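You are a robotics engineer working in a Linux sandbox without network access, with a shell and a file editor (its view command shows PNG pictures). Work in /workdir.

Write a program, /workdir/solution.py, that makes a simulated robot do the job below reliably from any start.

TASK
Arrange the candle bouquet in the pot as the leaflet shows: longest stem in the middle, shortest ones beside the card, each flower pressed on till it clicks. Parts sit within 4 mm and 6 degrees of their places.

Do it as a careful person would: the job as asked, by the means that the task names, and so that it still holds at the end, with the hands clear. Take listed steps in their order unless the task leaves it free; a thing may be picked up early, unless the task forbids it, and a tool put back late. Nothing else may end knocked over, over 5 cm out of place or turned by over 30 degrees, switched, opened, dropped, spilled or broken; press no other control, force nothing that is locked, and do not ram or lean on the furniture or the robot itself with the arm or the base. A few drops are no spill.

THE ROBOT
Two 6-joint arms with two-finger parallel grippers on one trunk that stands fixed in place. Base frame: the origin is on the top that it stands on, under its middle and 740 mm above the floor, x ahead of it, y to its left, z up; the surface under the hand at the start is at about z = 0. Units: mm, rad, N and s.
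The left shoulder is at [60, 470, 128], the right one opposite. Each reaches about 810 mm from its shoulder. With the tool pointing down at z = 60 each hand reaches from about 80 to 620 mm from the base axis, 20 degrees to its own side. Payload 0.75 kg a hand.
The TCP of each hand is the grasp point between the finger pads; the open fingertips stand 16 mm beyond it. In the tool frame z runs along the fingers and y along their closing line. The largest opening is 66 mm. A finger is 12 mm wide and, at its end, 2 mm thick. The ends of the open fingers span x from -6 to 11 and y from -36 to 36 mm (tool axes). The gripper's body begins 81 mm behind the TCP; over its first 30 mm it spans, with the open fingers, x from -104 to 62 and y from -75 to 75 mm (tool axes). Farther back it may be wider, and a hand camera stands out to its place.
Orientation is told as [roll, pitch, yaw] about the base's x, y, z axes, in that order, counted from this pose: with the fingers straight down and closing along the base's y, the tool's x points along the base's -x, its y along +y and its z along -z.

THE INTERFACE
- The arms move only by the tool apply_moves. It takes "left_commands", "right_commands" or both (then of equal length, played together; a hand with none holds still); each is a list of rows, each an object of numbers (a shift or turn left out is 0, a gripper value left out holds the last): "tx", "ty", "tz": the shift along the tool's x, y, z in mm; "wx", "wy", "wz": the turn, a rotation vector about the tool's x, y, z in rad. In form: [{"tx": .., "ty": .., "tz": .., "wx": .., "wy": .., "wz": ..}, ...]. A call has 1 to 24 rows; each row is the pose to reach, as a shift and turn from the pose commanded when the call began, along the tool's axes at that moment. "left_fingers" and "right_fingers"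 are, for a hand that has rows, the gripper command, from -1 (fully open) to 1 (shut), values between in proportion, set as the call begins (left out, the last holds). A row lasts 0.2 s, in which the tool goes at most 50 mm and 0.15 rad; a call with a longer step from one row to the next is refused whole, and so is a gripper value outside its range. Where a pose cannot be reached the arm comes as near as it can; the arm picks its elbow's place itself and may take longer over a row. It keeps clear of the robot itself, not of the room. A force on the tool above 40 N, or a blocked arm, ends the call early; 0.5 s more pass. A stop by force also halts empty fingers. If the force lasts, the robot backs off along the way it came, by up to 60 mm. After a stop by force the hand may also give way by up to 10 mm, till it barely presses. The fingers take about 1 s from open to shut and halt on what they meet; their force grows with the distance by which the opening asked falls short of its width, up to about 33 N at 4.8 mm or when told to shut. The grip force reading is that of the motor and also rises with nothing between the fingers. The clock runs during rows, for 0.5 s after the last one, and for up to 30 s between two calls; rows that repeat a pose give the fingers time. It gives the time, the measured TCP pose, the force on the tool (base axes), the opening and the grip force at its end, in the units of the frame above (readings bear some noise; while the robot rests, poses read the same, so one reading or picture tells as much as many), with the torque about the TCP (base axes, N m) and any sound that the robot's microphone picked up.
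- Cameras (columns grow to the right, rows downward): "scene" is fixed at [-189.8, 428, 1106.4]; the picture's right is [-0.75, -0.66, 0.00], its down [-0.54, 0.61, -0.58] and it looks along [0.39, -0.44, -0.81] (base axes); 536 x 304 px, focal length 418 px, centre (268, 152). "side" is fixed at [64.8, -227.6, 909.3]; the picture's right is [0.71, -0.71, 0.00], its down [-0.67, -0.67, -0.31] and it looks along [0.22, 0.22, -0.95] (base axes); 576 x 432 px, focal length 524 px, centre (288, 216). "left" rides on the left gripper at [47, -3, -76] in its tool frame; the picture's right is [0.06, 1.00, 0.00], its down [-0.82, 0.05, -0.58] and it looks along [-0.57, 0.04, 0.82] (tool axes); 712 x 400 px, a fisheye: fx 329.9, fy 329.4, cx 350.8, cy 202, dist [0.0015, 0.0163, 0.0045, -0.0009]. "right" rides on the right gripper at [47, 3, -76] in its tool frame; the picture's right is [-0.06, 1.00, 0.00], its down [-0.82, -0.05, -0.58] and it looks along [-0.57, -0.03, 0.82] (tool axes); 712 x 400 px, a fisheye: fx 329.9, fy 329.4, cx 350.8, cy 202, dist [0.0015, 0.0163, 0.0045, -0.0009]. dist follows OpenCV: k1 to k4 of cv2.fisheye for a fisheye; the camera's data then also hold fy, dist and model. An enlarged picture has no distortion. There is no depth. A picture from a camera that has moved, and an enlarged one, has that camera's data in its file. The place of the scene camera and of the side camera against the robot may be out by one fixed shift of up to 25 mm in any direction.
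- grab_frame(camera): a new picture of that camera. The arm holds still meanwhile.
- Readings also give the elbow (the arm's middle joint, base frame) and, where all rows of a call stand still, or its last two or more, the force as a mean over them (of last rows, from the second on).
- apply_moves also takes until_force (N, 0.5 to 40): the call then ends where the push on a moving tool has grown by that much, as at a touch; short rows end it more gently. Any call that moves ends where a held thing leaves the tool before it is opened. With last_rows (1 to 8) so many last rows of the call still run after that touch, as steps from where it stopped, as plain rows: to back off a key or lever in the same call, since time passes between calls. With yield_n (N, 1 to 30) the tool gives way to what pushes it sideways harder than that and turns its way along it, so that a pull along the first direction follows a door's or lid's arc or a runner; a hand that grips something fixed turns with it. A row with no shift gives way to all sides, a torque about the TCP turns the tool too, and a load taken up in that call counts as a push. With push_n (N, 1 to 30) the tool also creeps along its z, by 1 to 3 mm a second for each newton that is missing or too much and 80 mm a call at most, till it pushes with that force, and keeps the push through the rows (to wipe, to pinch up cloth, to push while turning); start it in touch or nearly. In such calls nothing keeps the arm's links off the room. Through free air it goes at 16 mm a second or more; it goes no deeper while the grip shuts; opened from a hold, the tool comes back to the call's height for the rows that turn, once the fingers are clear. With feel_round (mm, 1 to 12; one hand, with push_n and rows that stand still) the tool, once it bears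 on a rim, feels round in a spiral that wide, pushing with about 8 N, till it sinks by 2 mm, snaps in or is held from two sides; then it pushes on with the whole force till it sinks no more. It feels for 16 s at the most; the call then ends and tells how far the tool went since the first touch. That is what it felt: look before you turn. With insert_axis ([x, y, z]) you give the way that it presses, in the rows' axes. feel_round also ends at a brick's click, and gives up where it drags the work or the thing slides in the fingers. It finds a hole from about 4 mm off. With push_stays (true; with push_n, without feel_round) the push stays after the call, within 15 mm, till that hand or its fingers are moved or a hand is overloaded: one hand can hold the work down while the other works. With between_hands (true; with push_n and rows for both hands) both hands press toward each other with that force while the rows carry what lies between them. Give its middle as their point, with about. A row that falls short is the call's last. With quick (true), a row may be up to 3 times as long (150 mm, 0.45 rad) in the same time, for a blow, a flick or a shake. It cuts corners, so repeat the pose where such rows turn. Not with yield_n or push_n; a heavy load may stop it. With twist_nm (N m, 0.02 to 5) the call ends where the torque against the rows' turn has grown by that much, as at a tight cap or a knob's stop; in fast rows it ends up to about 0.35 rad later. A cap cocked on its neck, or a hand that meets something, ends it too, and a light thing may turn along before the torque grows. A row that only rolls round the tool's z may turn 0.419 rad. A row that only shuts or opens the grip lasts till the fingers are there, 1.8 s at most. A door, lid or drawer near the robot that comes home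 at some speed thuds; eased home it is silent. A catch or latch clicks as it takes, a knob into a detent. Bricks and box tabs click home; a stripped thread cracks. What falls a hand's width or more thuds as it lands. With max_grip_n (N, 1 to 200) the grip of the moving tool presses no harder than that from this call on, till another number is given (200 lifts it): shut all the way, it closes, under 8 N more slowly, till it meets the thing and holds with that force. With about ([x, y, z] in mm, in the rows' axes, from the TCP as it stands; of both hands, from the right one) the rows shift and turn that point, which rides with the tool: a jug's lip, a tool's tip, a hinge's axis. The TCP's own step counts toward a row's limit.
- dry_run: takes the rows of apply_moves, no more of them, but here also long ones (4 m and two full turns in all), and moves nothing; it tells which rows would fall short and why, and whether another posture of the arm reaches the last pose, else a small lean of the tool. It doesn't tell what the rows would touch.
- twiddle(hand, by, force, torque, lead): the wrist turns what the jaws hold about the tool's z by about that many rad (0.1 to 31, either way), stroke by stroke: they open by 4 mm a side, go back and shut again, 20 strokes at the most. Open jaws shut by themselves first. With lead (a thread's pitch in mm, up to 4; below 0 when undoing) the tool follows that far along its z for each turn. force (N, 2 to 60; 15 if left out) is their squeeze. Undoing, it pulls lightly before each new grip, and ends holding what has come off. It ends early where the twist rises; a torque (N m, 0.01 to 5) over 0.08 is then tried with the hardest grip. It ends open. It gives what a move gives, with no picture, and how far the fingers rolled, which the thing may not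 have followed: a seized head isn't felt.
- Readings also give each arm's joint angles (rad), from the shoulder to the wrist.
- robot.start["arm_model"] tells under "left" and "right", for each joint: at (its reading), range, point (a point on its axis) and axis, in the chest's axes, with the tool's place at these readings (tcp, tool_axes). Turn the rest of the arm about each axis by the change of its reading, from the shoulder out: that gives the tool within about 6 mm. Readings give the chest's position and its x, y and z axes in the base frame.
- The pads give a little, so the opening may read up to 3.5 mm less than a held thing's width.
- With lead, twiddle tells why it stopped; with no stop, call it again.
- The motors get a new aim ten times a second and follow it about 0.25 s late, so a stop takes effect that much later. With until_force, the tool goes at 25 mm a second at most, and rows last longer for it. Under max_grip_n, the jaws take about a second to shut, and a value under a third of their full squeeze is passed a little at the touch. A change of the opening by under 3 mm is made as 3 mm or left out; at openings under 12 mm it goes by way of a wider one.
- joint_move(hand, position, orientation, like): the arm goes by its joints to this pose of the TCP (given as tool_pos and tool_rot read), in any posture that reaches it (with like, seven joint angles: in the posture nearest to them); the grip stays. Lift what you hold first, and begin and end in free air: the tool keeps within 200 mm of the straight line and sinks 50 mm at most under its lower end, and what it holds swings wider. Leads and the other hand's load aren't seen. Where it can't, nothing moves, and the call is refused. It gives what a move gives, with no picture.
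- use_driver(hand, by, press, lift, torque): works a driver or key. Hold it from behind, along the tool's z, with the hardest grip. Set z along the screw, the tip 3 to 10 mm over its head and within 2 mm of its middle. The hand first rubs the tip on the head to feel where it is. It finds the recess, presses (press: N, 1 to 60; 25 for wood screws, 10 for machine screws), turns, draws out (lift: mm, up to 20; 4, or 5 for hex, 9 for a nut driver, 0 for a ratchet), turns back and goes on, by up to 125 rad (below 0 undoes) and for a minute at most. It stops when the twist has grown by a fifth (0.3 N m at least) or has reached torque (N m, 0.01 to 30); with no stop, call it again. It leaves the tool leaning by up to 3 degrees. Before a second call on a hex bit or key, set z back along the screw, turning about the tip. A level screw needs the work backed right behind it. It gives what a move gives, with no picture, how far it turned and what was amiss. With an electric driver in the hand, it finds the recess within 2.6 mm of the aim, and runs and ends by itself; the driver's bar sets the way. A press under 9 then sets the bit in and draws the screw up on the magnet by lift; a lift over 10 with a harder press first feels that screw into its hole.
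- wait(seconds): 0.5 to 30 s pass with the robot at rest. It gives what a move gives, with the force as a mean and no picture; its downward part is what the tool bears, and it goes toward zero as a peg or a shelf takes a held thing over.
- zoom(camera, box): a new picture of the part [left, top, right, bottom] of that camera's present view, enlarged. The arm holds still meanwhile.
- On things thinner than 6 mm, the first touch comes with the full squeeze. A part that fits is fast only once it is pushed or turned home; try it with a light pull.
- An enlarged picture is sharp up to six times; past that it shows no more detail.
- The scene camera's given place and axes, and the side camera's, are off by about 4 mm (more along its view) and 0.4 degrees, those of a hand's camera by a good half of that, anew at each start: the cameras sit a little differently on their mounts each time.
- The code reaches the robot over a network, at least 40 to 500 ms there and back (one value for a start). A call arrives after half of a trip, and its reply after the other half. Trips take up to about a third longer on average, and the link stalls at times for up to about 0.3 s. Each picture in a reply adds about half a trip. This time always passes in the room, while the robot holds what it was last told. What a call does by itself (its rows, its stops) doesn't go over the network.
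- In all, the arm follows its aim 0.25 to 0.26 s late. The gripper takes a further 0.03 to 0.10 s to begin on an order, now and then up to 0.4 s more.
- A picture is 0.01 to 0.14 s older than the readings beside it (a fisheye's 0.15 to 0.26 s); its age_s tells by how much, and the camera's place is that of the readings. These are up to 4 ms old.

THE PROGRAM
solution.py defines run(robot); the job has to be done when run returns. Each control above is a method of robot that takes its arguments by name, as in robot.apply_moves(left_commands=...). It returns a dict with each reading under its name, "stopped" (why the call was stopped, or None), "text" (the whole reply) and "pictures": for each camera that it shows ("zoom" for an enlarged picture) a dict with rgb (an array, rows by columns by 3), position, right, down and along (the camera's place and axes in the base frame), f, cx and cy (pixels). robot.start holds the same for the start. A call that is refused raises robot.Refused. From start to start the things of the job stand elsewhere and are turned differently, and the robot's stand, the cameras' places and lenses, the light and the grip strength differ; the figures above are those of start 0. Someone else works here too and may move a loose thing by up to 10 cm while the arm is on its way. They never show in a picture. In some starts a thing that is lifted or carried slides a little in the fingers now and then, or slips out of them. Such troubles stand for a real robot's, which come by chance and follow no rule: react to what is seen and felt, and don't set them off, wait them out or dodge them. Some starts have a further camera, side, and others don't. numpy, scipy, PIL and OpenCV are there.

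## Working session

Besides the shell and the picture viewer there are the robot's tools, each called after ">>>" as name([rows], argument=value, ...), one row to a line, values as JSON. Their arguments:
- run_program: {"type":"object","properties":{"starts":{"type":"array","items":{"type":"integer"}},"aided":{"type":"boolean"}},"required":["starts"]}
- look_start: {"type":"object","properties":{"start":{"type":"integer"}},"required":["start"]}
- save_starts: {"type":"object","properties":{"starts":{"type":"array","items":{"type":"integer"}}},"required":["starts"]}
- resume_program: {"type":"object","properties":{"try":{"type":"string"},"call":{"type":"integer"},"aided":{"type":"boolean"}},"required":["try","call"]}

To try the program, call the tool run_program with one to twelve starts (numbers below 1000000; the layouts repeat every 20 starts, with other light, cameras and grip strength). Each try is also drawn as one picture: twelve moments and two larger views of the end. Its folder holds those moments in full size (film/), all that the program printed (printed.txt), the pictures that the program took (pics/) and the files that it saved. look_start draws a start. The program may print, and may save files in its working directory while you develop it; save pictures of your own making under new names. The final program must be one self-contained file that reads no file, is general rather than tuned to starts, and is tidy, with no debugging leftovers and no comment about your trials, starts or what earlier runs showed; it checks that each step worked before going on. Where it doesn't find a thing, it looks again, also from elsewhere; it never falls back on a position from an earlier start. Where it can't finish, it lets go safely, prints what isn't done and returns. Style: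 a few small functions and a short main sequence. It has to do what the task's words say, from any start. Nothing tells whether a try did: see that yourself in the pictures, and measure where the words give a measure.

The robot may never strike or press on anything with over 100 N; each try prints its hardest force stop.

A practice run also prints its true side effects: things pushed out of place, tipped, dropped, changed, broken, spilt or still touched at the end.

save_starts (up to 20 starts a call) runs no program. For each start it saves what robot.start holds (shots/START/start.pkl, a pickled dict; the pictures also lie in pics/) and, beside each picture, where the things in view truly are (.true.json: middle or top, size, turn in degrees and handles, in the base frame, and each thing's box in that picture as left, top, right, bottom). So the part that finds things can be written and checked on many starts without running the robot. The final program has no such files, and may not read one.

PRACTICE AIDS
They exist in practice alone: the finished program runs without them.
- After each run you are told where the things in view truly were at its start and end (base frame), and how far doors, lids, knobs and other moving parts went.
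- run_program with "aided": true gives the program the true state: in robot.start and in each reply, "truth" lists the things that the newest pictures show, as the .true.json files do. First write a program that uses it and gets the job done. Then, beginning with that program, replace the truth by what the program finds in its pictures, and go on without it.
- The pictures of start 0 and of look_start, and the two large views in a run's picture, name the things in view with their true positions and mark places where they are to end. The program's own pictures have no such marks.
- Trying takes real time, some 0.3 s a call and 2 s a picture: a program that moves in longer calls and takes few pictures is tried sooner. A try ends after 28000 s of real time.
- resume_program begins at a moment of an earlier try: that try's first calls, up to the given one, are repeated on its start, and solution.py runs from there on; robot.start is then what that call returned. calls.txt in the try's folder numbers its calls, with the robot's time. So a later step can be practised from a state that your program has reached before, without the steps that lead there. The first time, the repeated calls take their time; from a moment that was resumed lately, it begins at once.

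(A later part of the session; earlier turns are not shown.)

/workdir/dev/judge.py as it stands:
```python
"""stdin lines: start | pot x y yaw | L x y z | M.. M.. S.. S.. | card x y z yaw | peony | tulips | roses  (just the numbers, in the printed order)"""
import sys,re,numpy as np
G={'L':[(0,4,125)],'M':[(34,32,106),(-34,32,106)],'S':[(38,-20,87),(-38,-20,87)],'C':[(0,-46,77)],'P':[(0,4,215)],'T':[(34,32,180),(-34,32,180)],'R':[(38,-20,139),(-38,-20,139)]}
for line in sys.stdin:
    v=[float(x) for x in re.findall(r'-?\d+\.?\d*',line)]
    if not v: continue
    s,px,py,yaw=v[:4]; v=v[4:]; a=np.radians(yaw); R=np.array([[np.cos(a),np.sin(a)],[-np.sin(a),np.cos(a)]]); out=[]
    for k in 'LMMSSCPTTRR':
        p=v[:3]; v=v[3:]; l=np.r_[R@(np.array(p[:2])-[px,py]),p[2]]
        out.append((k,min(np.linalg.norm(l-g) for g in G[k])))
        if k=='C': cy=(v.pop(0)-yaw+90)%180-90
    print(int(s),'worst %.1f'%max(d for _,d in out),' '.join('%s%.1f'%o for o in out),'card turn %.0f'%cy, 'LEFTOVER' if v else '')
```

>>> run_program(starts=[306,307,308,309,310,311])

```text
start 306: the program ran to its end; ended at 1695 s after 1286 calls; force stops 0; side effects: none; picture: runs/046_start306/film.png
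truly, at the start (base frame, mm): terracotta pot middle [297.0, -27.0, 38.0], turned -97.0 degrees; long flower stem middle [428.0, 167.0, 86.0], turned -105.0 degrees; medium flower stem middle [413.0, 111.0, 67.0], turned -105.0 degrees; medium flower stem middle [370.0, 181.0, 67.0], turned -105.0 degrees; short flower stem middle [355.0, 127.0, 48.0], turned -105.0 degrees; short flower stem middle [312.0, 196.0, 48.0], turned -105.0 degrees; greeting pick middle [297.0, 142.0, 38.0], turned -105.0 degrees; pink peony candle middle [430.0, -152.0, 20.0], turned -24.0 degrees; purple tulip candle middle [353.0, -179.0, 17.0], turned 106.0 degrees; purple tulip candle middle [269.0, -164.0, 17.0], turned 105.0 degrees; yellow rose candle middle [93.0, -88.0, 19.0], turned 84.0 degrees; yellow rose candle middle [107.0, -148.0, 19.0], turned 76.0 degrees; stem block middle [362.0, 154.0, 14.0], turned -105.0 degrees; brass-footed wick middle [230.0, 325.0, 45.0], turned -90.0 degrees; leaflet middle [588.0, -14.0, 133.0], turned -87.0 degrees; yellow wax layer middle [320.0, 340.0, 8.0], turned -90.0 degrees
truly, at the end (base frame, mm): terracotta pot middle [297.0, -27.0, 38.0], turned -97.0 degrees; long flower stem middle [301.0, -28.0, 125.0], turned -92.0 degrees; medium flower stem middle [325.0, -65.0, 106.0], turned -68.0 degrees; medium flower stem middle [333.0, 3.0, 106.0], turned -80.0 degrees; short flower stem middle [282.0, 13.0, 87.0], turned 17.0 degrees; short flower stem middle [273.0, -63.0, 87.0], turned 59.0 degrees; greeting pick middle [252.0, -21.0, 77.0], turned 84.0 degrees; pink peony candle middle [300.0, -28.0, 215.0], turned 88.0 degrees; purple tulip candle middle [333.0, 3.0, 180.0], turned 151.0 degrees; purple tulip candle middle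 [325.0, -65.0, 180.0], turned -57.0 degrees; yellow rose candle middle [273.0, -63.0, 139.0], turned -39.0 degrees; yellow rose candle middle [282.0, 13.0, 139.0], turned 125.0 degrees; brass-footed wick middle [230.0, 395.0, 45.0], turned -90.0 degrees; yellow wax layer middle [320.0, 340.0, 8.0], turned -90.0 degrees; brass-footed wick middle [230.0, 325.0, 45.0], turned -90.0 degrees; pink wax layer middle [405.0, 340.0, 7.0], turned -90.0 degrees
The bouquet is finished.

start 307: the program ran to its end; ended at 1720 s after 1137 calls; force stops 0; side effects: none; picture: runs/046_start307/film.png
truly, at the start (base frame, mm): terracotta pot middle [345.0, -12.0, 38.0], turned -87.0 degrees; long flower stem middle [424.0, 195.0, 86.0], turned -86.0 degrees; medium flower stem middle [428.0, 137.0, 67.0], turned -86.0 degrees; medium flower stem middle [364.0, 189.0, 67.0], turned -86.0 degrees; short flower stem middle [368.0, 133.0, 48.0], turned -86.0 degrees; short flower stem middle [304.0, 184.0, 48.0], turned -86.0 degrees; greeting pick middle [308.0, 128.0, 38.0], turned -86.0 degrees; pink peony candle middle [387.0, -156.0, 20.0], turned -35.0 degrees; purple tulip candle middle [211.0, -109.0, 23.0], turned -81.0 degrees; purple tulip candle middle [373.0, -233.0, 17.0], turned 80.0 degrees; yellow rose candle middle [147.0, -121.0, 19.0], turned -157.0 degrees; yellow rose candle middle [175.0, -202.0, 19.0], turned 121.0 degrees; stem block middle [366.0, 161.0, 14.0], turned -86.0 degrees; leaflet middle [571.0, -30.0, 133.0], turned -90.0 degrees; brass-footed wick middle [230.0, 325.0, 45.0], turned -90.0 degrees; yellow wax layer middle [320.0, 340.0, 8.0], turned -90.0 degrees
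truly, at the end (base frame, mm): terracotta pot middle [345.0, -12.0, 38.0], turned -87.0 degrees; long flower stem middle [349.0, -12.0, 125.0], turned -80.0 degrees; medium flower stem middle [378.0, -44.0, 106.0], turned -66.0 degrees; medium flower stem middle [375.0, 24.0, 106.0], turned 148.0 degrees; short flower stem middle [322.0, 24.0, 87.0], turned 37.0 degrees; short flower stem middle [327.0, -51.0, 87.0], turned -91.0 degrees; greeting pick middle [298.0, -15.0, 77.0], turned -87.0 degrees; pink peony candle middle [348.0, -12.0, 215.0], turned -53.0 degrees; purple tulip candle middle [375.0, 24.0, 180.0], turned -92.0 degrees; purple tulip candle middle [378.0, -44.0, 180.0], turned -62.0 degrees; yellow rose candle middle [320.0, 23.0, 139.0], turned -84.0 degrees; yellow rose candle middle [327.0, -51.0, 139.0], turned 25.0 degrees; brass-footed wick middle [230.0, 395.0, 45.0], turned -90.0 degrees; yellow wax layer middle [320.0, 340.0, 8.0], turned -90.0 degrees; brass-footed wick middle [230.0, 325.0, 45.0], turned -90.0 degrees; pink wax layer middle [405.0, 340.0, 7.0], turned -90.0 degrees
The bouquet is finished.

start 308: the program ran to its end; ended at 1738 s after 1280 calls; force stops 0; side effects: none; picture: runs/046_start308/film.png
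truly, at the start (base frame, mm): terracotta pot middle [278.0, 65.0, 38.0], turned -100.0 degrees; long flower stem middle [451.0, 259.0, 86.0], turned -90.0 degrees; medium flower stem middle [452.0, 201.0, 67.0], turned -90.0 degrees; medium flower stem middle [391.0, 257.0, 67.0], turned -90.0 degrees; short flower stem middle [392.0, 201.0, 48.0], turned -90.0 degrees; short flower stem middle [331.0, 256.0, 48.0], turned -90.0 degrees; greeting pick middle [332.0, 200.0, 38.0], turned -90.0 degrees; pink peony candle middle [376.0, -60.0, 20.0], turned 25.0 degrees; purple tulip candle middle [273.0, -51.0, 17.0], turned -136.0 degrees; purple tulip candle middle [321.0, -154.0, 17.0], turned 93.0 degrees; yellow rose candle middle [153.0, 53.0, 19.0], turned -28.0 degrees; yellow rose candle middle [122.0, -108.0, 19.0], turned 161.0 degrees; stem block middle [391.0, 229.0, 14.0], turned -90.0 degrees; brass-footed wick middle [230.0, 425.0, 45.0], turned -90.0 degrees; yellow wax layer middle [320.0, 440.0, 8.0], turned -90.0 degrees; pink wax layer middle [405.0, 440.0, 7.0], turned -90.0 degrees
truly, at the end (base frame, mm): terracotta pot middle [278.0, 65.0, 38.0], turned -99.0 degrees; long flower stem middle [281.0, 63.0, 125.0], turned -125.0 degrees; medium flower stem middle [304.0, 28.0, 106.0], turned 71.0 degrees; medium flower stem middle [315.0, 94.0, 106.0], turned 120.0 degrees; short flower stem middle [264.0, 106.0, 87.0], turned 45.0 degrees; short flower stem middle [252.0, 31.0, 87.0], turned -131.0 degrees; greeting pick middle [233.0, 73.0, 77.0], turned 81.0 degrees; pink peony candle middle [280.0, 62.0, 215.0], turned -22.0 degrees; purple tulip candle middle [315.0, 94.0, 180.0], turned 61.0 degrees; purple tulip candle middle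 [305.0, 29.0, 180.0], turned -67.0 degrees; yellow rose candle middle [252.0, 31.0, 139.0], turned 15.0 degrees; yellow rose candle middle [264.0, 106.0, 139.0], turned -118.0 degrees; brass-footed wick middle [230.0, 425.0, 45.0], turned -90.0 degrees; yellow wax layer middle [320.0, 440.0, 8.0], turned -90.0 degrees; pink wax layer middle [405.0, 440.0, 7.0], turned -90.0 degrees; brass-footed wick middle [230.0, 495.0, 45.0], turned -90.0 degrees
The bouquet is finished.

start 309: the program ran to its end; ended at 1868 s after 1255 calls; force stops 0; side effects: none; picture: runs/046_start309/film.png
truly, at the start (base frame, mm): terracotta pot middle [335.0, 64.0, 38.0], turned -130.0 degrees; long flower stem middle [412.0, 297.0, 86.0], turned -77.0 degrees; medium flower stem middle [425.0, 239.0, 67.0], turned -77.0 degrees; medium flower stem middle [354.0, 281.0, 67.0], turned -77.0 degrees; short flower stem middle [366.0, 226.0, 48.0], turned -77.0 degrees; short flower stem middle [296.0, 268.0, 48.0], turned -77.0 degrees; greeting pick middle [308.0, 213.0, 38.0], turned -77.0 degrees; pink peony candle middle [417.0, -71.0, 20.0], turned -109.0 degrees; purple tulip candle middle [331.0, -77.0, 17.0], turned 100.0 degrees; purple tulip candle middle [259.0, -179.0, 17.0], turned 17.0 degrees; yellow rose candle middle [173.0, 69.0, 19.0], turned -81.0 degrees; yellow rose candle middle [61.0, -76.0, 19.0], turned -136.0 degrees; stem block middle [360.0, 254.0, 14.0], turned -77.0 degrees; brass-footed wick middle [230.0, 425.0, 45.0], turned -90.0 degrees; leaflet middle [587.0, 100.0, 133.0], turned -90.0 degrees; yellow wax layer middle [320.0, 440.0, 8.0], turned -90.0 degrees
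truly, at the end (base frame, mm): terracotta pot middle [334.0, 64.0, 38.0], turned -130.0 degrees; long flower stem middle [337.0, 62.0, 125.0], turned -96.0 degrees; medium flower stem middle [337.0, 18.0, 106.0], turned 63.0 degrees; medium flower stem middle [380.0, 71.0, 106.0], turned -73.0 degrees; short flower stem middle [343.0, 106.0, 87.0], turned -57.0 degrees; short flower stem middle [294.0, 48.0, 87.0], turned -61.0 degrees; greeting pick middle [299.0, 94.0, 77.0], turned -129.0 degrees; pink peony candle middle [337.0, 62.0, 215.0], turned -132.0 degrees; purple tulip candle middle [380.0, 71.0, 180.0], turned 74.0 degrees; purple tulip candle middle [337.0, 18.0, 180.0], turned -72.0 degrees; yellow rose candle middle [294.0, 48.0, 139.0], turned 56.0 degrees; yellow rose candle middle [343.0, 106.0, 139.0], turned -42.0 degrees; brass-footed wick middle [230.0, 425.0, 45.0], turned -90.0 degrees; yellow wax layer middle [320.0, 440.0, 8.0], turned -90.0 degrees; stem block middle [361.0, 255.0, 14.0], turned -77.0 degrees; pink wax layer middle [405.0, 440.0, 7.0], turned -90.0 degrees
The bouquet is finished.

start 310: the program ran to its end; ended at 1558 s after 1129 calls; force stops 0; side effects: none; picture: runs/046_start310/film.png
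truly, at the start (base frame, mm): terracotta pot middle [320.0, 39.0, 38.0], turned -88.0 degrees; long flower stem middle [390.0, 239.0, 86.0], turned -81.0 degrees; medium flower stem middle [399.0, 181.0, 67.0], turned -81.0 degrees; medium flower stem middle [331.0, 227.0, 67.0], turned -81.0 degrees; short flower stem middle [340.0, 171.0, 48.0], turned -81.0 degrees; short flower stem middle [271.0, 217.0, 48.0], turned -81.0 degrees; greeting pick middle [280.0, 162.0, 38.0], turned -81.0 degrees; pink peony candle middle [427.0, -95.0, 20.0], turned -60.0 degrees; purple tulip candle middle [302.0, -107.0, 23.0], turned -89.0 degrees; purple tulip candle middle [240.0, -149.0, 17.0], turned -68.0 degrees; yellow rose candle middle [227.0, -80.0, 19.0], turned -5.0 degrees; yellow rose candle middle [159.0, -118.0, 19.0], turned -48.0 degrees; stem block middle [335.0, 199.0, 14.0], turned -81.0 degrees; leaflet middle [586.0, 32.0, 133.0], turned -90.0 degrees; brass-footed wick middle [230.0, 375.0, 45.0], turned -90.0 degrees; yellow wax layer middle [320.0, 390.0, 8.0], turned -90.0 degrees
truly, at the end (base frame, mm): terracotta pot middle [320.0, 38.0, 38.0], turned -88.0 degrees; long flower stem middle [324.0, 39.0, 125.0], turned 55.0 degrees; medium flower stem middle [353.0, 5.0, 106.0], turned -83.0 degrees; medium flower stem middle [351.0, 74.0, 106.0], turned -66.0 degrees; short flower stem middle [298.0, 76.0, 87.0], turned 36.0 degrees; short flower stem middle [301.0, 0.0, 87.0], turned -73.0 degrees; greeting pick middle [274.0, 37.0, 77.0], turned -88.0 degrees; pink peony candle middle [324.0, 39.0, 215.0], turned 27.0 degrees; purple tulip candle middle [351.0, 74.0, 180.0], turned -146.0 degrees; purple tulip candle middle [353.0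, 5.0, 180.0], turned -59.0 degrees; yellow rose candle middle [301.0, 0.0, 139.0], turned 35.0 degrees; yellow rose candle middle [298.0, 76.0, 139.0], turned 33.0 degrees; yellow wax layer middle [320.0, 390.0, 8.0], turned -90.0 degrees; brass-footed wick middle [230.0, 375.0, 45.0], turned -90.0 degrees; brass-footed wick middle [230.0, 445.0, 45.0], turned -90.0 degrees; pink wax layer middle [405.0, 390.0, 7.0], turned -90.0 degrees
The bouquet is finished.

start 311: the program ran to its end; ended at 2567 s after 1516 calls; force stops 0; side effects: none; picture: runs/046_start311/film.png
truly, at the start (base frame, mm): terracotta pot middle [307.0, 71.0, 38.0], turned 75.0 degrees; long flower stem middle [334.0, 286.0, 86.0], turned -74.0 degrees; medium flower stem middle [351.0, 230.0, 67.0], turned -74.0 degrees; medium flower stem middle [277.0, 267.0, 67.0], turned -74.0 degrees; short flower stem middle [293.0, 213.0, 48.0], turned -74.0 degrees; short flower stem middle [220.0, 251.0, 48.0], turned -74.0 degrees; greeting pick middle [235.0, 197.0, 38.0], turned -74.0 degrees; pink peony candle middle [412.0, -53.0, 20.0], turned 66.0 degrees; purple tulip candle middle [320.0, -68.0, 23.0], turned -95.0 degrees; purple tulip candle middle [238.0, -161.0, 17.0], turned -65.0 degrees; yellow rose candle middle [205.0, -59.0, 19.0], turned 79.0 degrees; yellow rose candle middle [124.0, -105.0, 19.0], turned 95.0 degrees; stem block middle [285.0, 240.0, 14.0], turned -74.0 degrees; brass-footed wick middle [230.0, 425.0, 45.0], turned -90.0 degrees; yellow wax layer middle [320.0, 440.0, 8.0], turned -90.0 degrees; pink wax layer middle [405.0, 440.0, 7.0], turned -90.0 degrees
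truly, at the end (base frame, mm): terracotta pot middle [307.0, 61.0, 38.0], turned 78.0 degrees; long flower stem middle [304.0, 62.0, 125.0], turned -47.0 degrees; medium flower stem middle [269.0, 35.0, 106.0], turned 108.0 degrees; medium flower stem middle [283.0, 101.0, 106.0], turned -7.0 degrees; short flower stem middle [335.0, 94.0, 87.0], turned 5.0 degrees; short flower stem middle [319.0, 20.0, 87.0], turned 156.0 degrees; greeting pick middle [352.0, 51.0, 77.0], turned -102.0 degrees; pink peony candle middle [304.0, 63.0, 215.0], turned 101.0 degrees; purple tulip candle middle [269.0, 35.0, 180.0], turned -61.0 degrees; purple tulip candle middle [283.0, 101.0, 180.0], turned 96.0 degrees; yellow rose candle middle [319.0, 20.0, 139.0], turned -165.0 degrees; yellow rose candle middle [335.0, 94.0, 139.0], turned 70.0 degrees; brass-footed wick middle [230.0, 425.0, 45.0], turned -90.0 degrees; yellow wax layer middle [320.0, 440.0, 8.0], turned -90.0 degrees; pink wax layer middle [405.0, 440.0, 7.0], turned -90.0 degrees; brass-footed wick middle [230.0, 495.0, 45.0], turned -90.0 degrees
Trouble: the peony is not where it was.
The bouquet is finished.
```

```bash
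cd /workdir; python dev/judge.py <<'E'
306 297 -27 -97  301 -28 125 325 -65 106 333 3 106 282 13 87 273 -63 87 252 -21 77 84 300 -28 215 333 3 180 325 -65 180 273 -63 139 282 13 139
307 345 -12 -87  349 -12 125 378 -44 106 375 24 106 322 24 87 327 -51 87 298 -15 77 -87 348 -12 215 375 24 180 378 -44 180 320 23 139 327 -51 139
308 278 65 -99  281 63 125 304 28 106 315 94 106 264 106 87 252 31 87 233 73 77 81 280 62 215 315 94 180 305 29 180 252 31 139 264 106 139
309 334 64 -130 337 62 125 337 18 106 380 71 106 343 106 87 294 48 87 299 94 77 -129 337 62 215 380 71 180 337 18 180 294 48 139 343 106 139
310 320 38 -88 324 39 125 353 5 106 351 74 106 298 76 87 301 0 87 274 37 77 -88 324 39 215 351 74 180 353 5 180 301 0 139 298 76 139
311 307 61 78 304 62 125 269 35 106 283 101 106 335 94 87 319 20 87 352 51 77 -102 304 63 215 269 35 180 283 101 180 319 20 139 335 94 139
E
cat runs/046_start311/printed.txt | tail -5
```

```text
306 worst 1.1 L0.5 M0.5 M0.2 S0.3 S0.9 C0.8 P1.1 T0.2 T0.5 R0.9 R0.3 card turn 1 
307 worst 3.6 L0.2 M0.8 M0.4 S1.4 S0.0 C1.2 P1.0 T0.4 T0.8 R3.6 R0.0 card turn 0 
308 worst 3.1 L1.7 M1.6 M0.4 S0.4 S0.5 C0.9 P3.1 T0.4 T2.7 R0.5 R0.4 card turn 0 
309 worst 1.6 L0.6 M0.7 M1.6 S0.1 S0.4 C0.5 P0.6 T1.6 T0.7 R0.4 R0.1 card turn 1 
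310 worst 1.0 L0.9 M0.2 M0.9 S1.0 S0.8 C0.6 P0.9 T0.9 T0.2 R0.8 R1.0 card turn 0 
311 worst 1.5 L0.9 M0.7 M0.2 S0.5 S0.5 C0.4 P1.5 T0.7 T0.2 R0.5 R0.5 card turn 0 
Trouble: the peony is not where it was.
The bouquet is finished.
```

View /workdir/runs/046_start311/film.png

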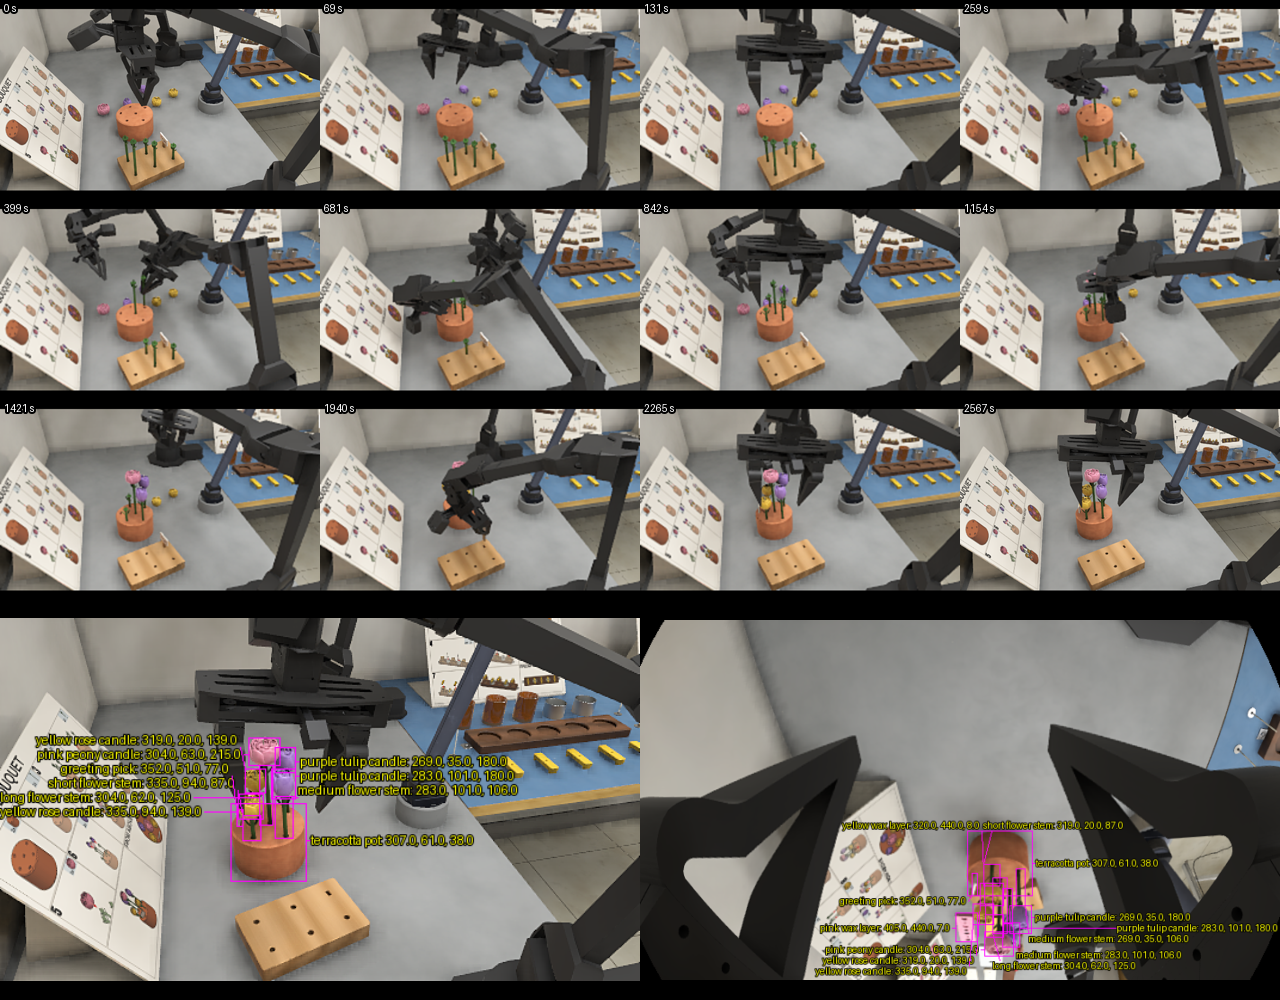

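>>> run_program(starts=[312,313,315,317,318,324])

```text
start 312: the program ran to its end; ended at 1474 s after 1097 calls; force stops 0; side effects: none; picture: runs/047_start312/film.png
truly, at the start (base frame, mm): terracotta pot middle [338.0, 74.0, 38.0], turned -95.0 degrees; long flower stem middle [398.0, 300.0, 86.0], turned -91.0 degrees; medium flower stem middle [398.0, 241.0, 67.0], turned -91.0 degrees; medium flower stem middle [338.0, 298.0, 67.0], turned -91.0 degrees; short flower stem middle [338.0, 242.0, 48.0], turned -91.0 degrees; short flower stem middle [278.0, 299.0, 48.0], turned -91.0 degrees; greeting pick middle [278.0, 243.0, 38.0], turned -91.0 degrees; pink peony candle middle [311.0, -98.0, 20.0], turned -171.0 degrees; purple tulip candle middle [155.0, 42.0, 17.0], turned -57.0 degrees; purple tulip candle middle [291.0, -207.0, 17.0], turned 164.0 degrees; yellow rose candle middle [225.0, 77.0, 19.0], turned -123.0 degrees; yellow rose candle middle [146.0, -119.0, 19.0], turned -84.0 degrees; stem block middle [338.0, 270.0, 14.0], turned -91.0 degrees; pink wax layer middle [405.0, 440.0, 7.0], turned -90.0 degrees; yellow wax layer middle [320.0, 440.0, 8.0], turned -90.0 degrees; brass-footed wick middle [230.0, 425.0, 45.0], turned -90.0 degrees
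truly, at the end (base frame, mm): terracotta pot middle [338.0, 74.0, 38.0], turned -95.0 degrees; long flower stem middle [342.0, 74.0, 125.0], turned -150.0 degrees; medium flower stem middle [367.0, 37.0, 106.0], turned -101.0 degrees; medium flower stem middle [372.0, 105.0, 106.0], turned -64.0 degrees; short flower stem middle [321.0, 114.0, 87.0], turned 46.0 degrees; short flower stem middle [314.0, 38.0, 87.0], turned -106.0 degrees; greeting pick middle [292.0, 78.0, 77.0], turned -95.0 degrees; pink peony candle middle [342.0, 74.0, 215.0], turned 123.0 degrees; purple tulip candle middle [372.0, 105.0, 180.0], turned 37.0 degrees; purple tulip candle middle [367.0, 37.0, 180.0], turned -65.0 degrees; yellow rose candle middle [321.0, 114.0, 139.0], turned -157.0 degrees; yellow rose candle middle [314.0, 38.0, 139.0], turned -59.0 degrees; brass-footed wick middle [230.0, 425.0, 45.0], turned -90.0 degrees; yellow wax layer middle [320.0, 440.0, 8.0], turned -90.0 degrees; stem block middle [338.0, 269.0, 14.0], turned -90.0 degrees; pink wax layer middle [405.0, 440.0, 7.0], turned -90.0 degrees
The bouquet is finished.

start 313: the program ran to its end; ended at 1813 s after 1141 calls; force stops 0; side effects: none; picture: runs/047_start313/film.png
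truly, at the start (base frame, mm): terracotta pot middle [293.0, -82.0, 38.0], turned -85.0 degrees; long flower stem middle [364.0, 109.0, 86.0], turned -81.0 degrees; medium flower stem middle [373.0, 51.0, 67.0], turned -81.0 degrees; medium flower stem middle [305.0, 98.0, 67.0], turned -81.0 degrees; short flower stem middle [313.0, 42.0, 48.0], turned -81.0 degrees; short flower stem middle [246.0, 89.0, 48.0], turned -81.0 degrees; greeting pick middle [254.0, 33.0, 38.0], turned -81.0 degrees; pink peony candle middle [402.0, -177.0, 20.0], turned -6.0 degrees; purple tulip candle middle [253.0, -222.0, 23.0], turned -81.0 degrees; purple tulip candle middle [410.0, -306.0, 17.0], turned -173.0 degrees; yellow rose candle middle [176.0, -148.0, 19.0], turned -179.0 degrees; yellow rose candle middle [158.0, -261.0, 19.0], turned -160.0 degrees; stem block middle [309.0, 70.0, 14.0], turned -81.0 degrees; leaflet middle [579.0, 39.0, 133.0], turned -86.0 degrees; yellow wax layer middle [320.0, 290.0, 8.0], turned -90.0 degrees; brass-footed wick middle [230.0, 275.0, 45.0], turned -90.0 degrees
truly, at the end (base frame, mm): terracotta pot middle [293.0, -82.0, 38.0], turned -85.0 degrees; long flower stem middle [297.0, -82.0, 125.0], turned -50.0 degrees; medium flower stem middle [327.0, -114.0, 106.0], turned -56.0 degrees; medium flower stem middle [322.0, -46.0, 106.0], turned -71.0 degrees; short flower stem middle [270.0, -46.0, 87.0], turned 36.0 degrees; short flower stem middle [276.0, -122.0, 87.0], turned -79.0 degrees; greeting pick middle [246.0, -86.0, 77.0], turned -85.0 degrees; pink peony candle middle [297.0, -82.0, 215.0], turned -79.0 degrees; purple tulip candle middle [322.0, -46.0, 180.0], turned -59.0 degrees; purple tulip candle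 middle [327.0, -114.0, 180.0], turned -30.0 degrees; yellow rose candle middle [270.0, -46.0, 139.0], turned 164.0 degrees; yellow rose candle middle [276.0, -122.0, 139.0], turned 36.0 degrees; brass-footed wick middle [230.0, 345.0, 45.0], turned -90.0 degrees; yellow wax layer middle [320.0, 290.0, 8.0], turned -90.0 degrees; wax strawberry middle [225.0, 435.0, 16.0], turned -90.0 degrees; brass-footed wick middle [230.0, 275.0, 45.0], turned -90.0 degrees
The bouquet is finished.

start 315: the program ran to its end; ended at 2703 s after 1565 calls; force stops 0; side effects: none; picture: runs/047_start315/film.png
truly, at the start (base frame, mm): terracotta pot middle [448.0, 10.0, 38.0], turned 97.0 degrees; long flower stem middle [299.0, 83.0, 86.0], turned -84.0 degrees; medium flower stem middle [306.0, 25.0, 67.0], turned -84.0 degrees; medium flower stem middle [240.0, 74.0, 67.0], turned -84.0 degrees; short flower stem middle [246.0, 18.0, 48.0], turned -84.0 degrees; short flower stem middle [180.0, 68.0, 48.0], turned -84.0 degrees; greeting pick middle [186.0, 12.0, 38.0], turned -84.0 degrees; pink peony candle middle [480.0, -142.0, 20.0], turned 143.0 degrees; purple tulip candle middle [396.0, -118.0, 23.0], turned -116.0 degrees; purple tulip candle middle [354.0, -208.0, 17.0], turned 162.0 degrees; yellow rose candle middle [272.0, -152.0, 19.0], turned 40.0 degrees; yellow rose candle middle [168.0, -232.0, 19.0], turned -75.0 degrees; stem block middle [243.0, 46.0, 14.0], turned -84.0 degrees; brass-footed wick middle [280.0, 375.0, 45.0], turned -90.0 degrees; yellow wax layer middle [370.0, 390.0, 8.0], turned -90.0 degrees; leaflet middle [644.0, 42.0, 133.0], turned -92.0 degrees
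truly, at the end (base frame, mm): terracotta pot middle [441.0, -12.0, 38.0], turned 106.0 degrees; long flower stem middle [437.0, -13.0, 125.0], turned -8.0 degrees; medium flower stem middle [420.0, -53.0, 106.0], turned -175.0 degrees; medium flower stem middle [401.0, 11.0, 106.0], turned 70.0 degrees; short flower stem middle [470.0, -44.0, 87.0], turned -109.0 degrees; short flower stem middle [450.0, 30.0, 87.0], turned -154.0 degrees; greeting pick middle [485.0, 0.0, 77.0], turned -74.0 degrees; pink peony candle middle [436.0, -13.0, 215.0], turned 122.0 degrees; purple tulip candle middle [401.0, 11.0, 180.0], turned -113.0 degrees; purple tulip candle middle [420.0, -53.0, 180.0], turned -94.0 degrees; yellow rose candle middle [450.0, 30.0, 139.0], turned 60.0 degrees; yellow rose candle middle [470.0, -44.0, 139.0], turned -89.0 degrees; brass-footed wick middle [280.0, 375.0, 45.0], turned -90.0 degrees; brass-footed wick middle [280.0, 445.0, 45.0], turned -90.0 degrees; yellow wax layer middle [370.0, 390.0, 8.0], turned -90.0 degrees; pink wax layer middle [455.0, 390.0, 7.0], turned -90.0 degrees
Trouble: the rose is not where it was.
Trouble: the tulip is not where it was.
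The bouquet is finished.

start 317: the program ran to its end; ended at 2248 s after 1309 calls; force stops 0; side effects: none; picture: runs/047_start317/film.png
truly, at the start (base frame, mm): terracotta pot middle [337.0, 21.0, 38.0], turned -71.0 degrees; long flower stem middle [424.0, 224.0, 86.0], turned -84.0 degrees; medium flower stem middle [431.0, 166.0, 67.0], turned -84.0 degrees; medium flower stem middle [365.0, 215.0, 67.0], turned -84.0 degrees; short flower stem middle [371.0, 159.0, 48.0], turned -84.0 degrees; short flower stem middle [306.0, 208.0, 48.0], turned -84.0 degrees; greeting pick middle [312.0, 153.0, 38.0], turned -84.0 degrees; pink peony candle middle [487.0, -42.0, 20.0], turned -152.0 degrees; purple tulip candle middle [219.0, -27.0, 23.0], turned -63.0 degrees; purple tulip candle middle [395.0, -209.0, 17.0], turned 70.0 degrees; yellow rose candle middle [300.0, -97.0, 19.0], turned -91.0 degrees; yellow rose candle middle [270.0, -266.0, 19.0], turned -139.0 degrees; stem block middle [368.0, 187.0, 14.0], turned -84.0 degrees; brass-footed wick middle [280.0, 375.0, 45.0], turned -90.0 degrees; leaflet middle [641.0, 13.0, 133.0], turned -89.0 degrees; yellow wax layer middle [370.0, 390.0, 8.0], turned -90.0 degrees
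truly, at the end (base frame, mm): terracotta pot middle [337.0, 21.0, 38.0], turned -71.0 degrees; long flower stem middle [341.0, 22.0, 125.0], turned -94.0 degrees; medium flower stem middle [378.0, -1.0, 106.0], turned -98.0 degrees; medium flower stem middle [356.0, 63.0, 106.0], turned -52.0 degrees; short flower stem middle [331.0, -22.0, 87.0], turned 45.0 degrees; short flower stem middle [306.0, 50.0, 87.0], turned -76.0 degrees; greeting pick middle [294.0, 6.0, 77.0], turned -71.0 degrees; pink peony candle middle [341.0, 22.0, 215.0], turned -143.0 degrees; purple tulip candle middle [356.0, 63.0, 180.0], turned -153.0 degrees; purple tulip candle middle [378.0, -1.0, 180.0], turned -55.0 degrees; yellow rose candle middle [306.0, 50.0, 139.0], turned 145.0 degrees; yellow rose candle middle [331.0, -22.0, 139.0], turned -33.0 degrees; brass-footed wick middle [280.0, 375.0, 45.0], turned -90.0 degrees; brass-footed wick middle [280.0, 445.0, 45.0], turned -90.0 degrees; yellow wax layer middle [370.0, 390.0, 8.0], turned -90.0 degrees; pink wax layer middle [455.0, 390.0, 7.0], turned -90.0 degrees
The bouquet is finished.

start 318: the program ran to its end; ended at 2271 s after 1382 calls; force stops 0; side effects: none; picture: runs/047_start318/film.png
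truly, at the start (base frame, mm): terracotta pot middle [389.0, 21.0, 38.0], turned -2.0 degrees; long flower stem middle [472.0, 191.0, 86.0], turned -90.0 degrees; medium flower stem middle [472.0, 132.0, 67.0], turned -90.0 degrees; medium flower stem middle [412.0, 189.0, 67.0], turned -90.0 degrees; short flower stem middle [412.0, 133.0, 48.0], turned -90.0 degrees; short flower stem middle [352.0, 189.0, 48.0], turned -90.0 degrees; greeting pick middle [352.0, 133.0, 38.0], turned -90.0 degrees; pink peony candle middle [409.0, -107.0, 20.0], turned -70.0 degrees; purple tulip candle middle [332.0, -138.0, 17.0], turned -36.0 degrees; purple tulip candle middle [394.0, -210.0, 17.0], turned -54.0 degrees; yellow rose candle middle [236.0, -92.0, 19.0], turned -89.0 degrees; yellow rose candle middle [309.0, -222.0, 19.0], turned 16.0 degrees; stem block middle [412.0, 161.0, 14.0], turned -90.0 degrees; brass-footed wick middle [280.0, 375.0, 45.0], turned -90.0 degrees; yellow wax layer middle [370.0, 390.0, 8.0], turned -90.0 degrees; leaflet middle [623.0, 85.0, 133.0], turned -94.0 degrees
truly, at the end (base frame, mm): terracotta pot middle [389.0, 21.0, 38.0], turned -2.0 degrees; long flower stem middle [389.0, 24.0, 125.0], turned -81.0 degrees; medium flower stem middle [356.0, 53.0, 106.0], turned 21.0 degrees; medium flower stem middle [424.0, 52.0, 106.0], turned -180.0 degrees; short flower stem middle [351.0, 2.0, 87.0], turned 47.0 degrees; short flower stem middle [427.0, -1.0, 87.0], turned 0.0 degrees; greeting pick middle [388.0, -25.0, 77.0], turned -2.0 degrees; pink peony candle middle [389.0, 24.0, 215.0], turned -91.0 degrees; purple tulip candle middle [424.0, 52.0, 180.0], turned 61.0 degrees; purple tulip candle middle [355.0,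 53.0, 180.0], turned 171.0 degrees; yellow rose candle middle [351.0, 2.0, 139.0], turned -168.0 degrees; yellow rose candle middle [427.0, -1.0, 139.0], turned 13.0 degrees; brass-footed wick middle [280.0, 375.0, 45.0], turned -90.0 degrees; brass-footed wick middle [280.0, 445.0, 45.0], turned -90.0 degrees; yellow wax layer middle [370.0, 390.0, 8.0], turned -90.0 degrees; pink wax layer middle [455.0, 390.0, 7.0], turned -90.0 degrees
Trouble: the greeting pick is not where it was.
The bouquet is finished.

start 324: the program ran to its end; ended at 2239 s after 1539 calls; force stops 0; side effects: none; picture: runs/047_start324/film.png
truly, at the start (base frame, mm): terracotta pot middle [393.0, 26.0, 38.0], turned -2.0 degrees; long flower stem middle [329.0, 227.0, 86.0], turned -85.0 degrees; medium flower stem middle [334.0, 169.0, 67.0], turned -85.0 degrees; medium flower stem middle [270.0, 219.0, 67.0], turned -85.0 degrees; short flower stem middle [275.0, 163.0, 48.0], turned -85.0 degrees; short flower stem middle [210.0, 213.0, 48.0], turned -85.0 degrees; greeting pick middle [215.0, 158.0, 38.0], turned -85.0 degrees; pink peony candle middle [363.0, -189.0, 20.0], turned -78.0 degrees; purple tulip candle middle [230.0, 17.0, 17.0], turned 158.0 degrees; purple tulip candle middle [302.0, -117.0, 17.0], turned -98.0 degrees; yellow rose candle middle [224.0, -137.0, 19.0], turned 164.0 degrees; yellow rose candle middle [40.0, -100.0, 19.0], turned 99.0 degrees; stem block middle [272.0, 191.0, 14.0], turned -85.0 degrees; leaflet middle [586.0, 51.0, 133.0], turned -92.0 degrees; brass-footed wick middle [230.0, 375.0, 45.0], turned -90.0 degrees; yellow wax layer middle [320.0, 390.0, 8.0], turned -90.0 degrees
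truly, at the end (base frame, mm): terracotta pot middle [393.0, 26.0, 38.0], turned -2.0 degrees; long flower stem middle [393.0, 29.0, 125.0], turned -52.0 degrees; medium flower stem middle [428.0, 57.0, 106.0], turned -61.0 degrees; medium flower stem middle [360.0, 59.0, 106.0], turned 54.0 degrees; short flower stem middle [355.0, 7.0, 87.0], turned 52.0 degrees; short flower stem middle [430.0, 4.0, 87.0], turned -74.0 degrees; greeting pick middle [392.0, -20.0, 77.0], turned -2.0 degrees; pink peony candle middle [393.0, 28.0, 215.0], turned -110.0 degrees; purple tulip candle middle [428.0, 57.0, 180.0], turned 57.0 degrees; purple tulip candle middle [360.0, 59.0, 180.0], turned 171.0 degrees; yellow rose candle middle [430.0, 4.0, 139.0], turned 142.0 degrees; yellow rose candle middle [355.0, 7.0, 139.0], turned -9.0 degrees; yellow wax layer middle [320.0, 390.0, 8.0], turned -90.0 degrees; brass-footed wick middle [230.0, 375.0, 45.0], turned -90.0 degrees; brass-footed wick middle [230.0, 445.0, 45.0], turned -90.0 degrees; pink wax layer middle [405.0, 390.0, 7.0], turned -90.0 degrees
The bouquet is finished.
```

```bash
cd /workdir; python dev/judge.py <<'E'
312 338 74 -95 342 74 125 367 37 106 372 105 106 321 114 87 314 38 87 292 78 77 -95 342 74 215 372 105 180 367 37 180 321 114 139 314 38 139
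313 293 -82 -85 297 -82 125 327 -114 106 322 -46 106 270 -46 87 276 -122 87 246 -86 77 -85 297 -82 215 322 -46 180 327 -114 180 270 -46 139 276 -122 139
315 441 -12 106 437 -13 125 420 -53 106 401 11 106 470 -44 87 450 30 87 485 0 77 -74 436 -13 215 401 11 180 420 -53 180 450 30 139 470 -44 139
317 337 21 -71 341 22 125 378 -1 106 356 63 106 331 -22 87 306 50 87 294 6 77 -71 341 22 215 356 63 180 378 -1 180 306 50 139 331 -22 139
318 389 21 -2 389 24 125 356 53 106 424 52 106 351 2 87 427 -1 87 388 -25 77 -2 389 24 215 424 52 180 355 53 180 351 2 139 427 -1 139
324 393 26 -2 393 29 125 428 57 106 360 59 106 355 7 87 430 4 87 392 -20 77 -2 393 28 215 428 57 180 360 59 180 430 4 139 355 7 139
E
for r in runs/046_* runs/047_*; do echo "$r clicks: $(grep -c -i snap $r/calls.txt) $(grep -iE 'thud|left the tool' $r/calls.txt | wc -l)"; done; ls runs/047_start318 runs/047_start318/film; head -5 runs/047_start318/calls.txt; tail -3 runs/047_start318/calls.txt; md5sum solution.py
```

```text
312 worst 0.8 L0.3 M0.4 M0.8 S0.6 S0.8 C0.2 P0.3 T0.8 T0.4 R0.6 R0.8 card turn 0 
313 worst 1.2 L0.3 M1.2 M0.7 S0.3 S0.6 C1.2 P0.3 T0.7 T1.2 R0.3 R0.6 card turn 0 
315 worst 1.2 L0.2 M0.6 M0.9 S1.2 S0.3 C0.7 P1.2 T0.9 T0.6 R0.3 R1.2 card turn 0 
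317 worst 0.8 L0.4 M0.4 M0.6 S0.8 S0.5 C0.5 P0.4 T0.6 T0.4 R0.5 R0.8 card turn 0 
318 worst 1.6 L1.0 M1.2 M0.2 S0.8 S1.0 C0.6 P1.0 T0.2 T1.6 R0.8 R1.0 card turn 0 
324 worst 2.0 L1.0 M0.2 M0.2 S0.8 S0.7 C0.6 P2.0 T0.2 T0.2 R0.7 R0.8 card turn 0 
runs/046_start306 clicks: 0 0
runs/046_start307 clicks: 0 0
runs/046_start308 clicks: 0 0
runs/046_start309 clicks: 0 0
runs/046_start310 clicks: 0 0
runs/046_start311 clicks: 0 0
runs/047_start312 clicks: 0 0
runs/047_start313 clicks: 0 0
runs/047_start315 clicks: 0 0
runs/047_start317 clicks: 0 0
runs/047_start318 clicks: 0 0
runs/047_start324 clicks: 0 0
runs/047_start318:
calls.txt
film
film.png
pics
printed.txt
solution.py

runs/047_start318/film:
00_0s.png
01_46s.png
02_94s.png
03_219s.png
04_340s.png
05_523s.png
06_725s.png
07_893s.png
08_1100s.png
09_1504s.png
10_1850s.png
11_2271s.png
1 1.7 s joint_move
2 3.5 s joint_move
3 5.3 s joint_move
4 7.2 s joint_move
5 8.9 s joint_move
1374 2267.9 s wait
1375 2268.2 s zoom
1376 2270.8 s joint_move
3e5b5372cf8a3429235f9d39996157f4  solution.py
```

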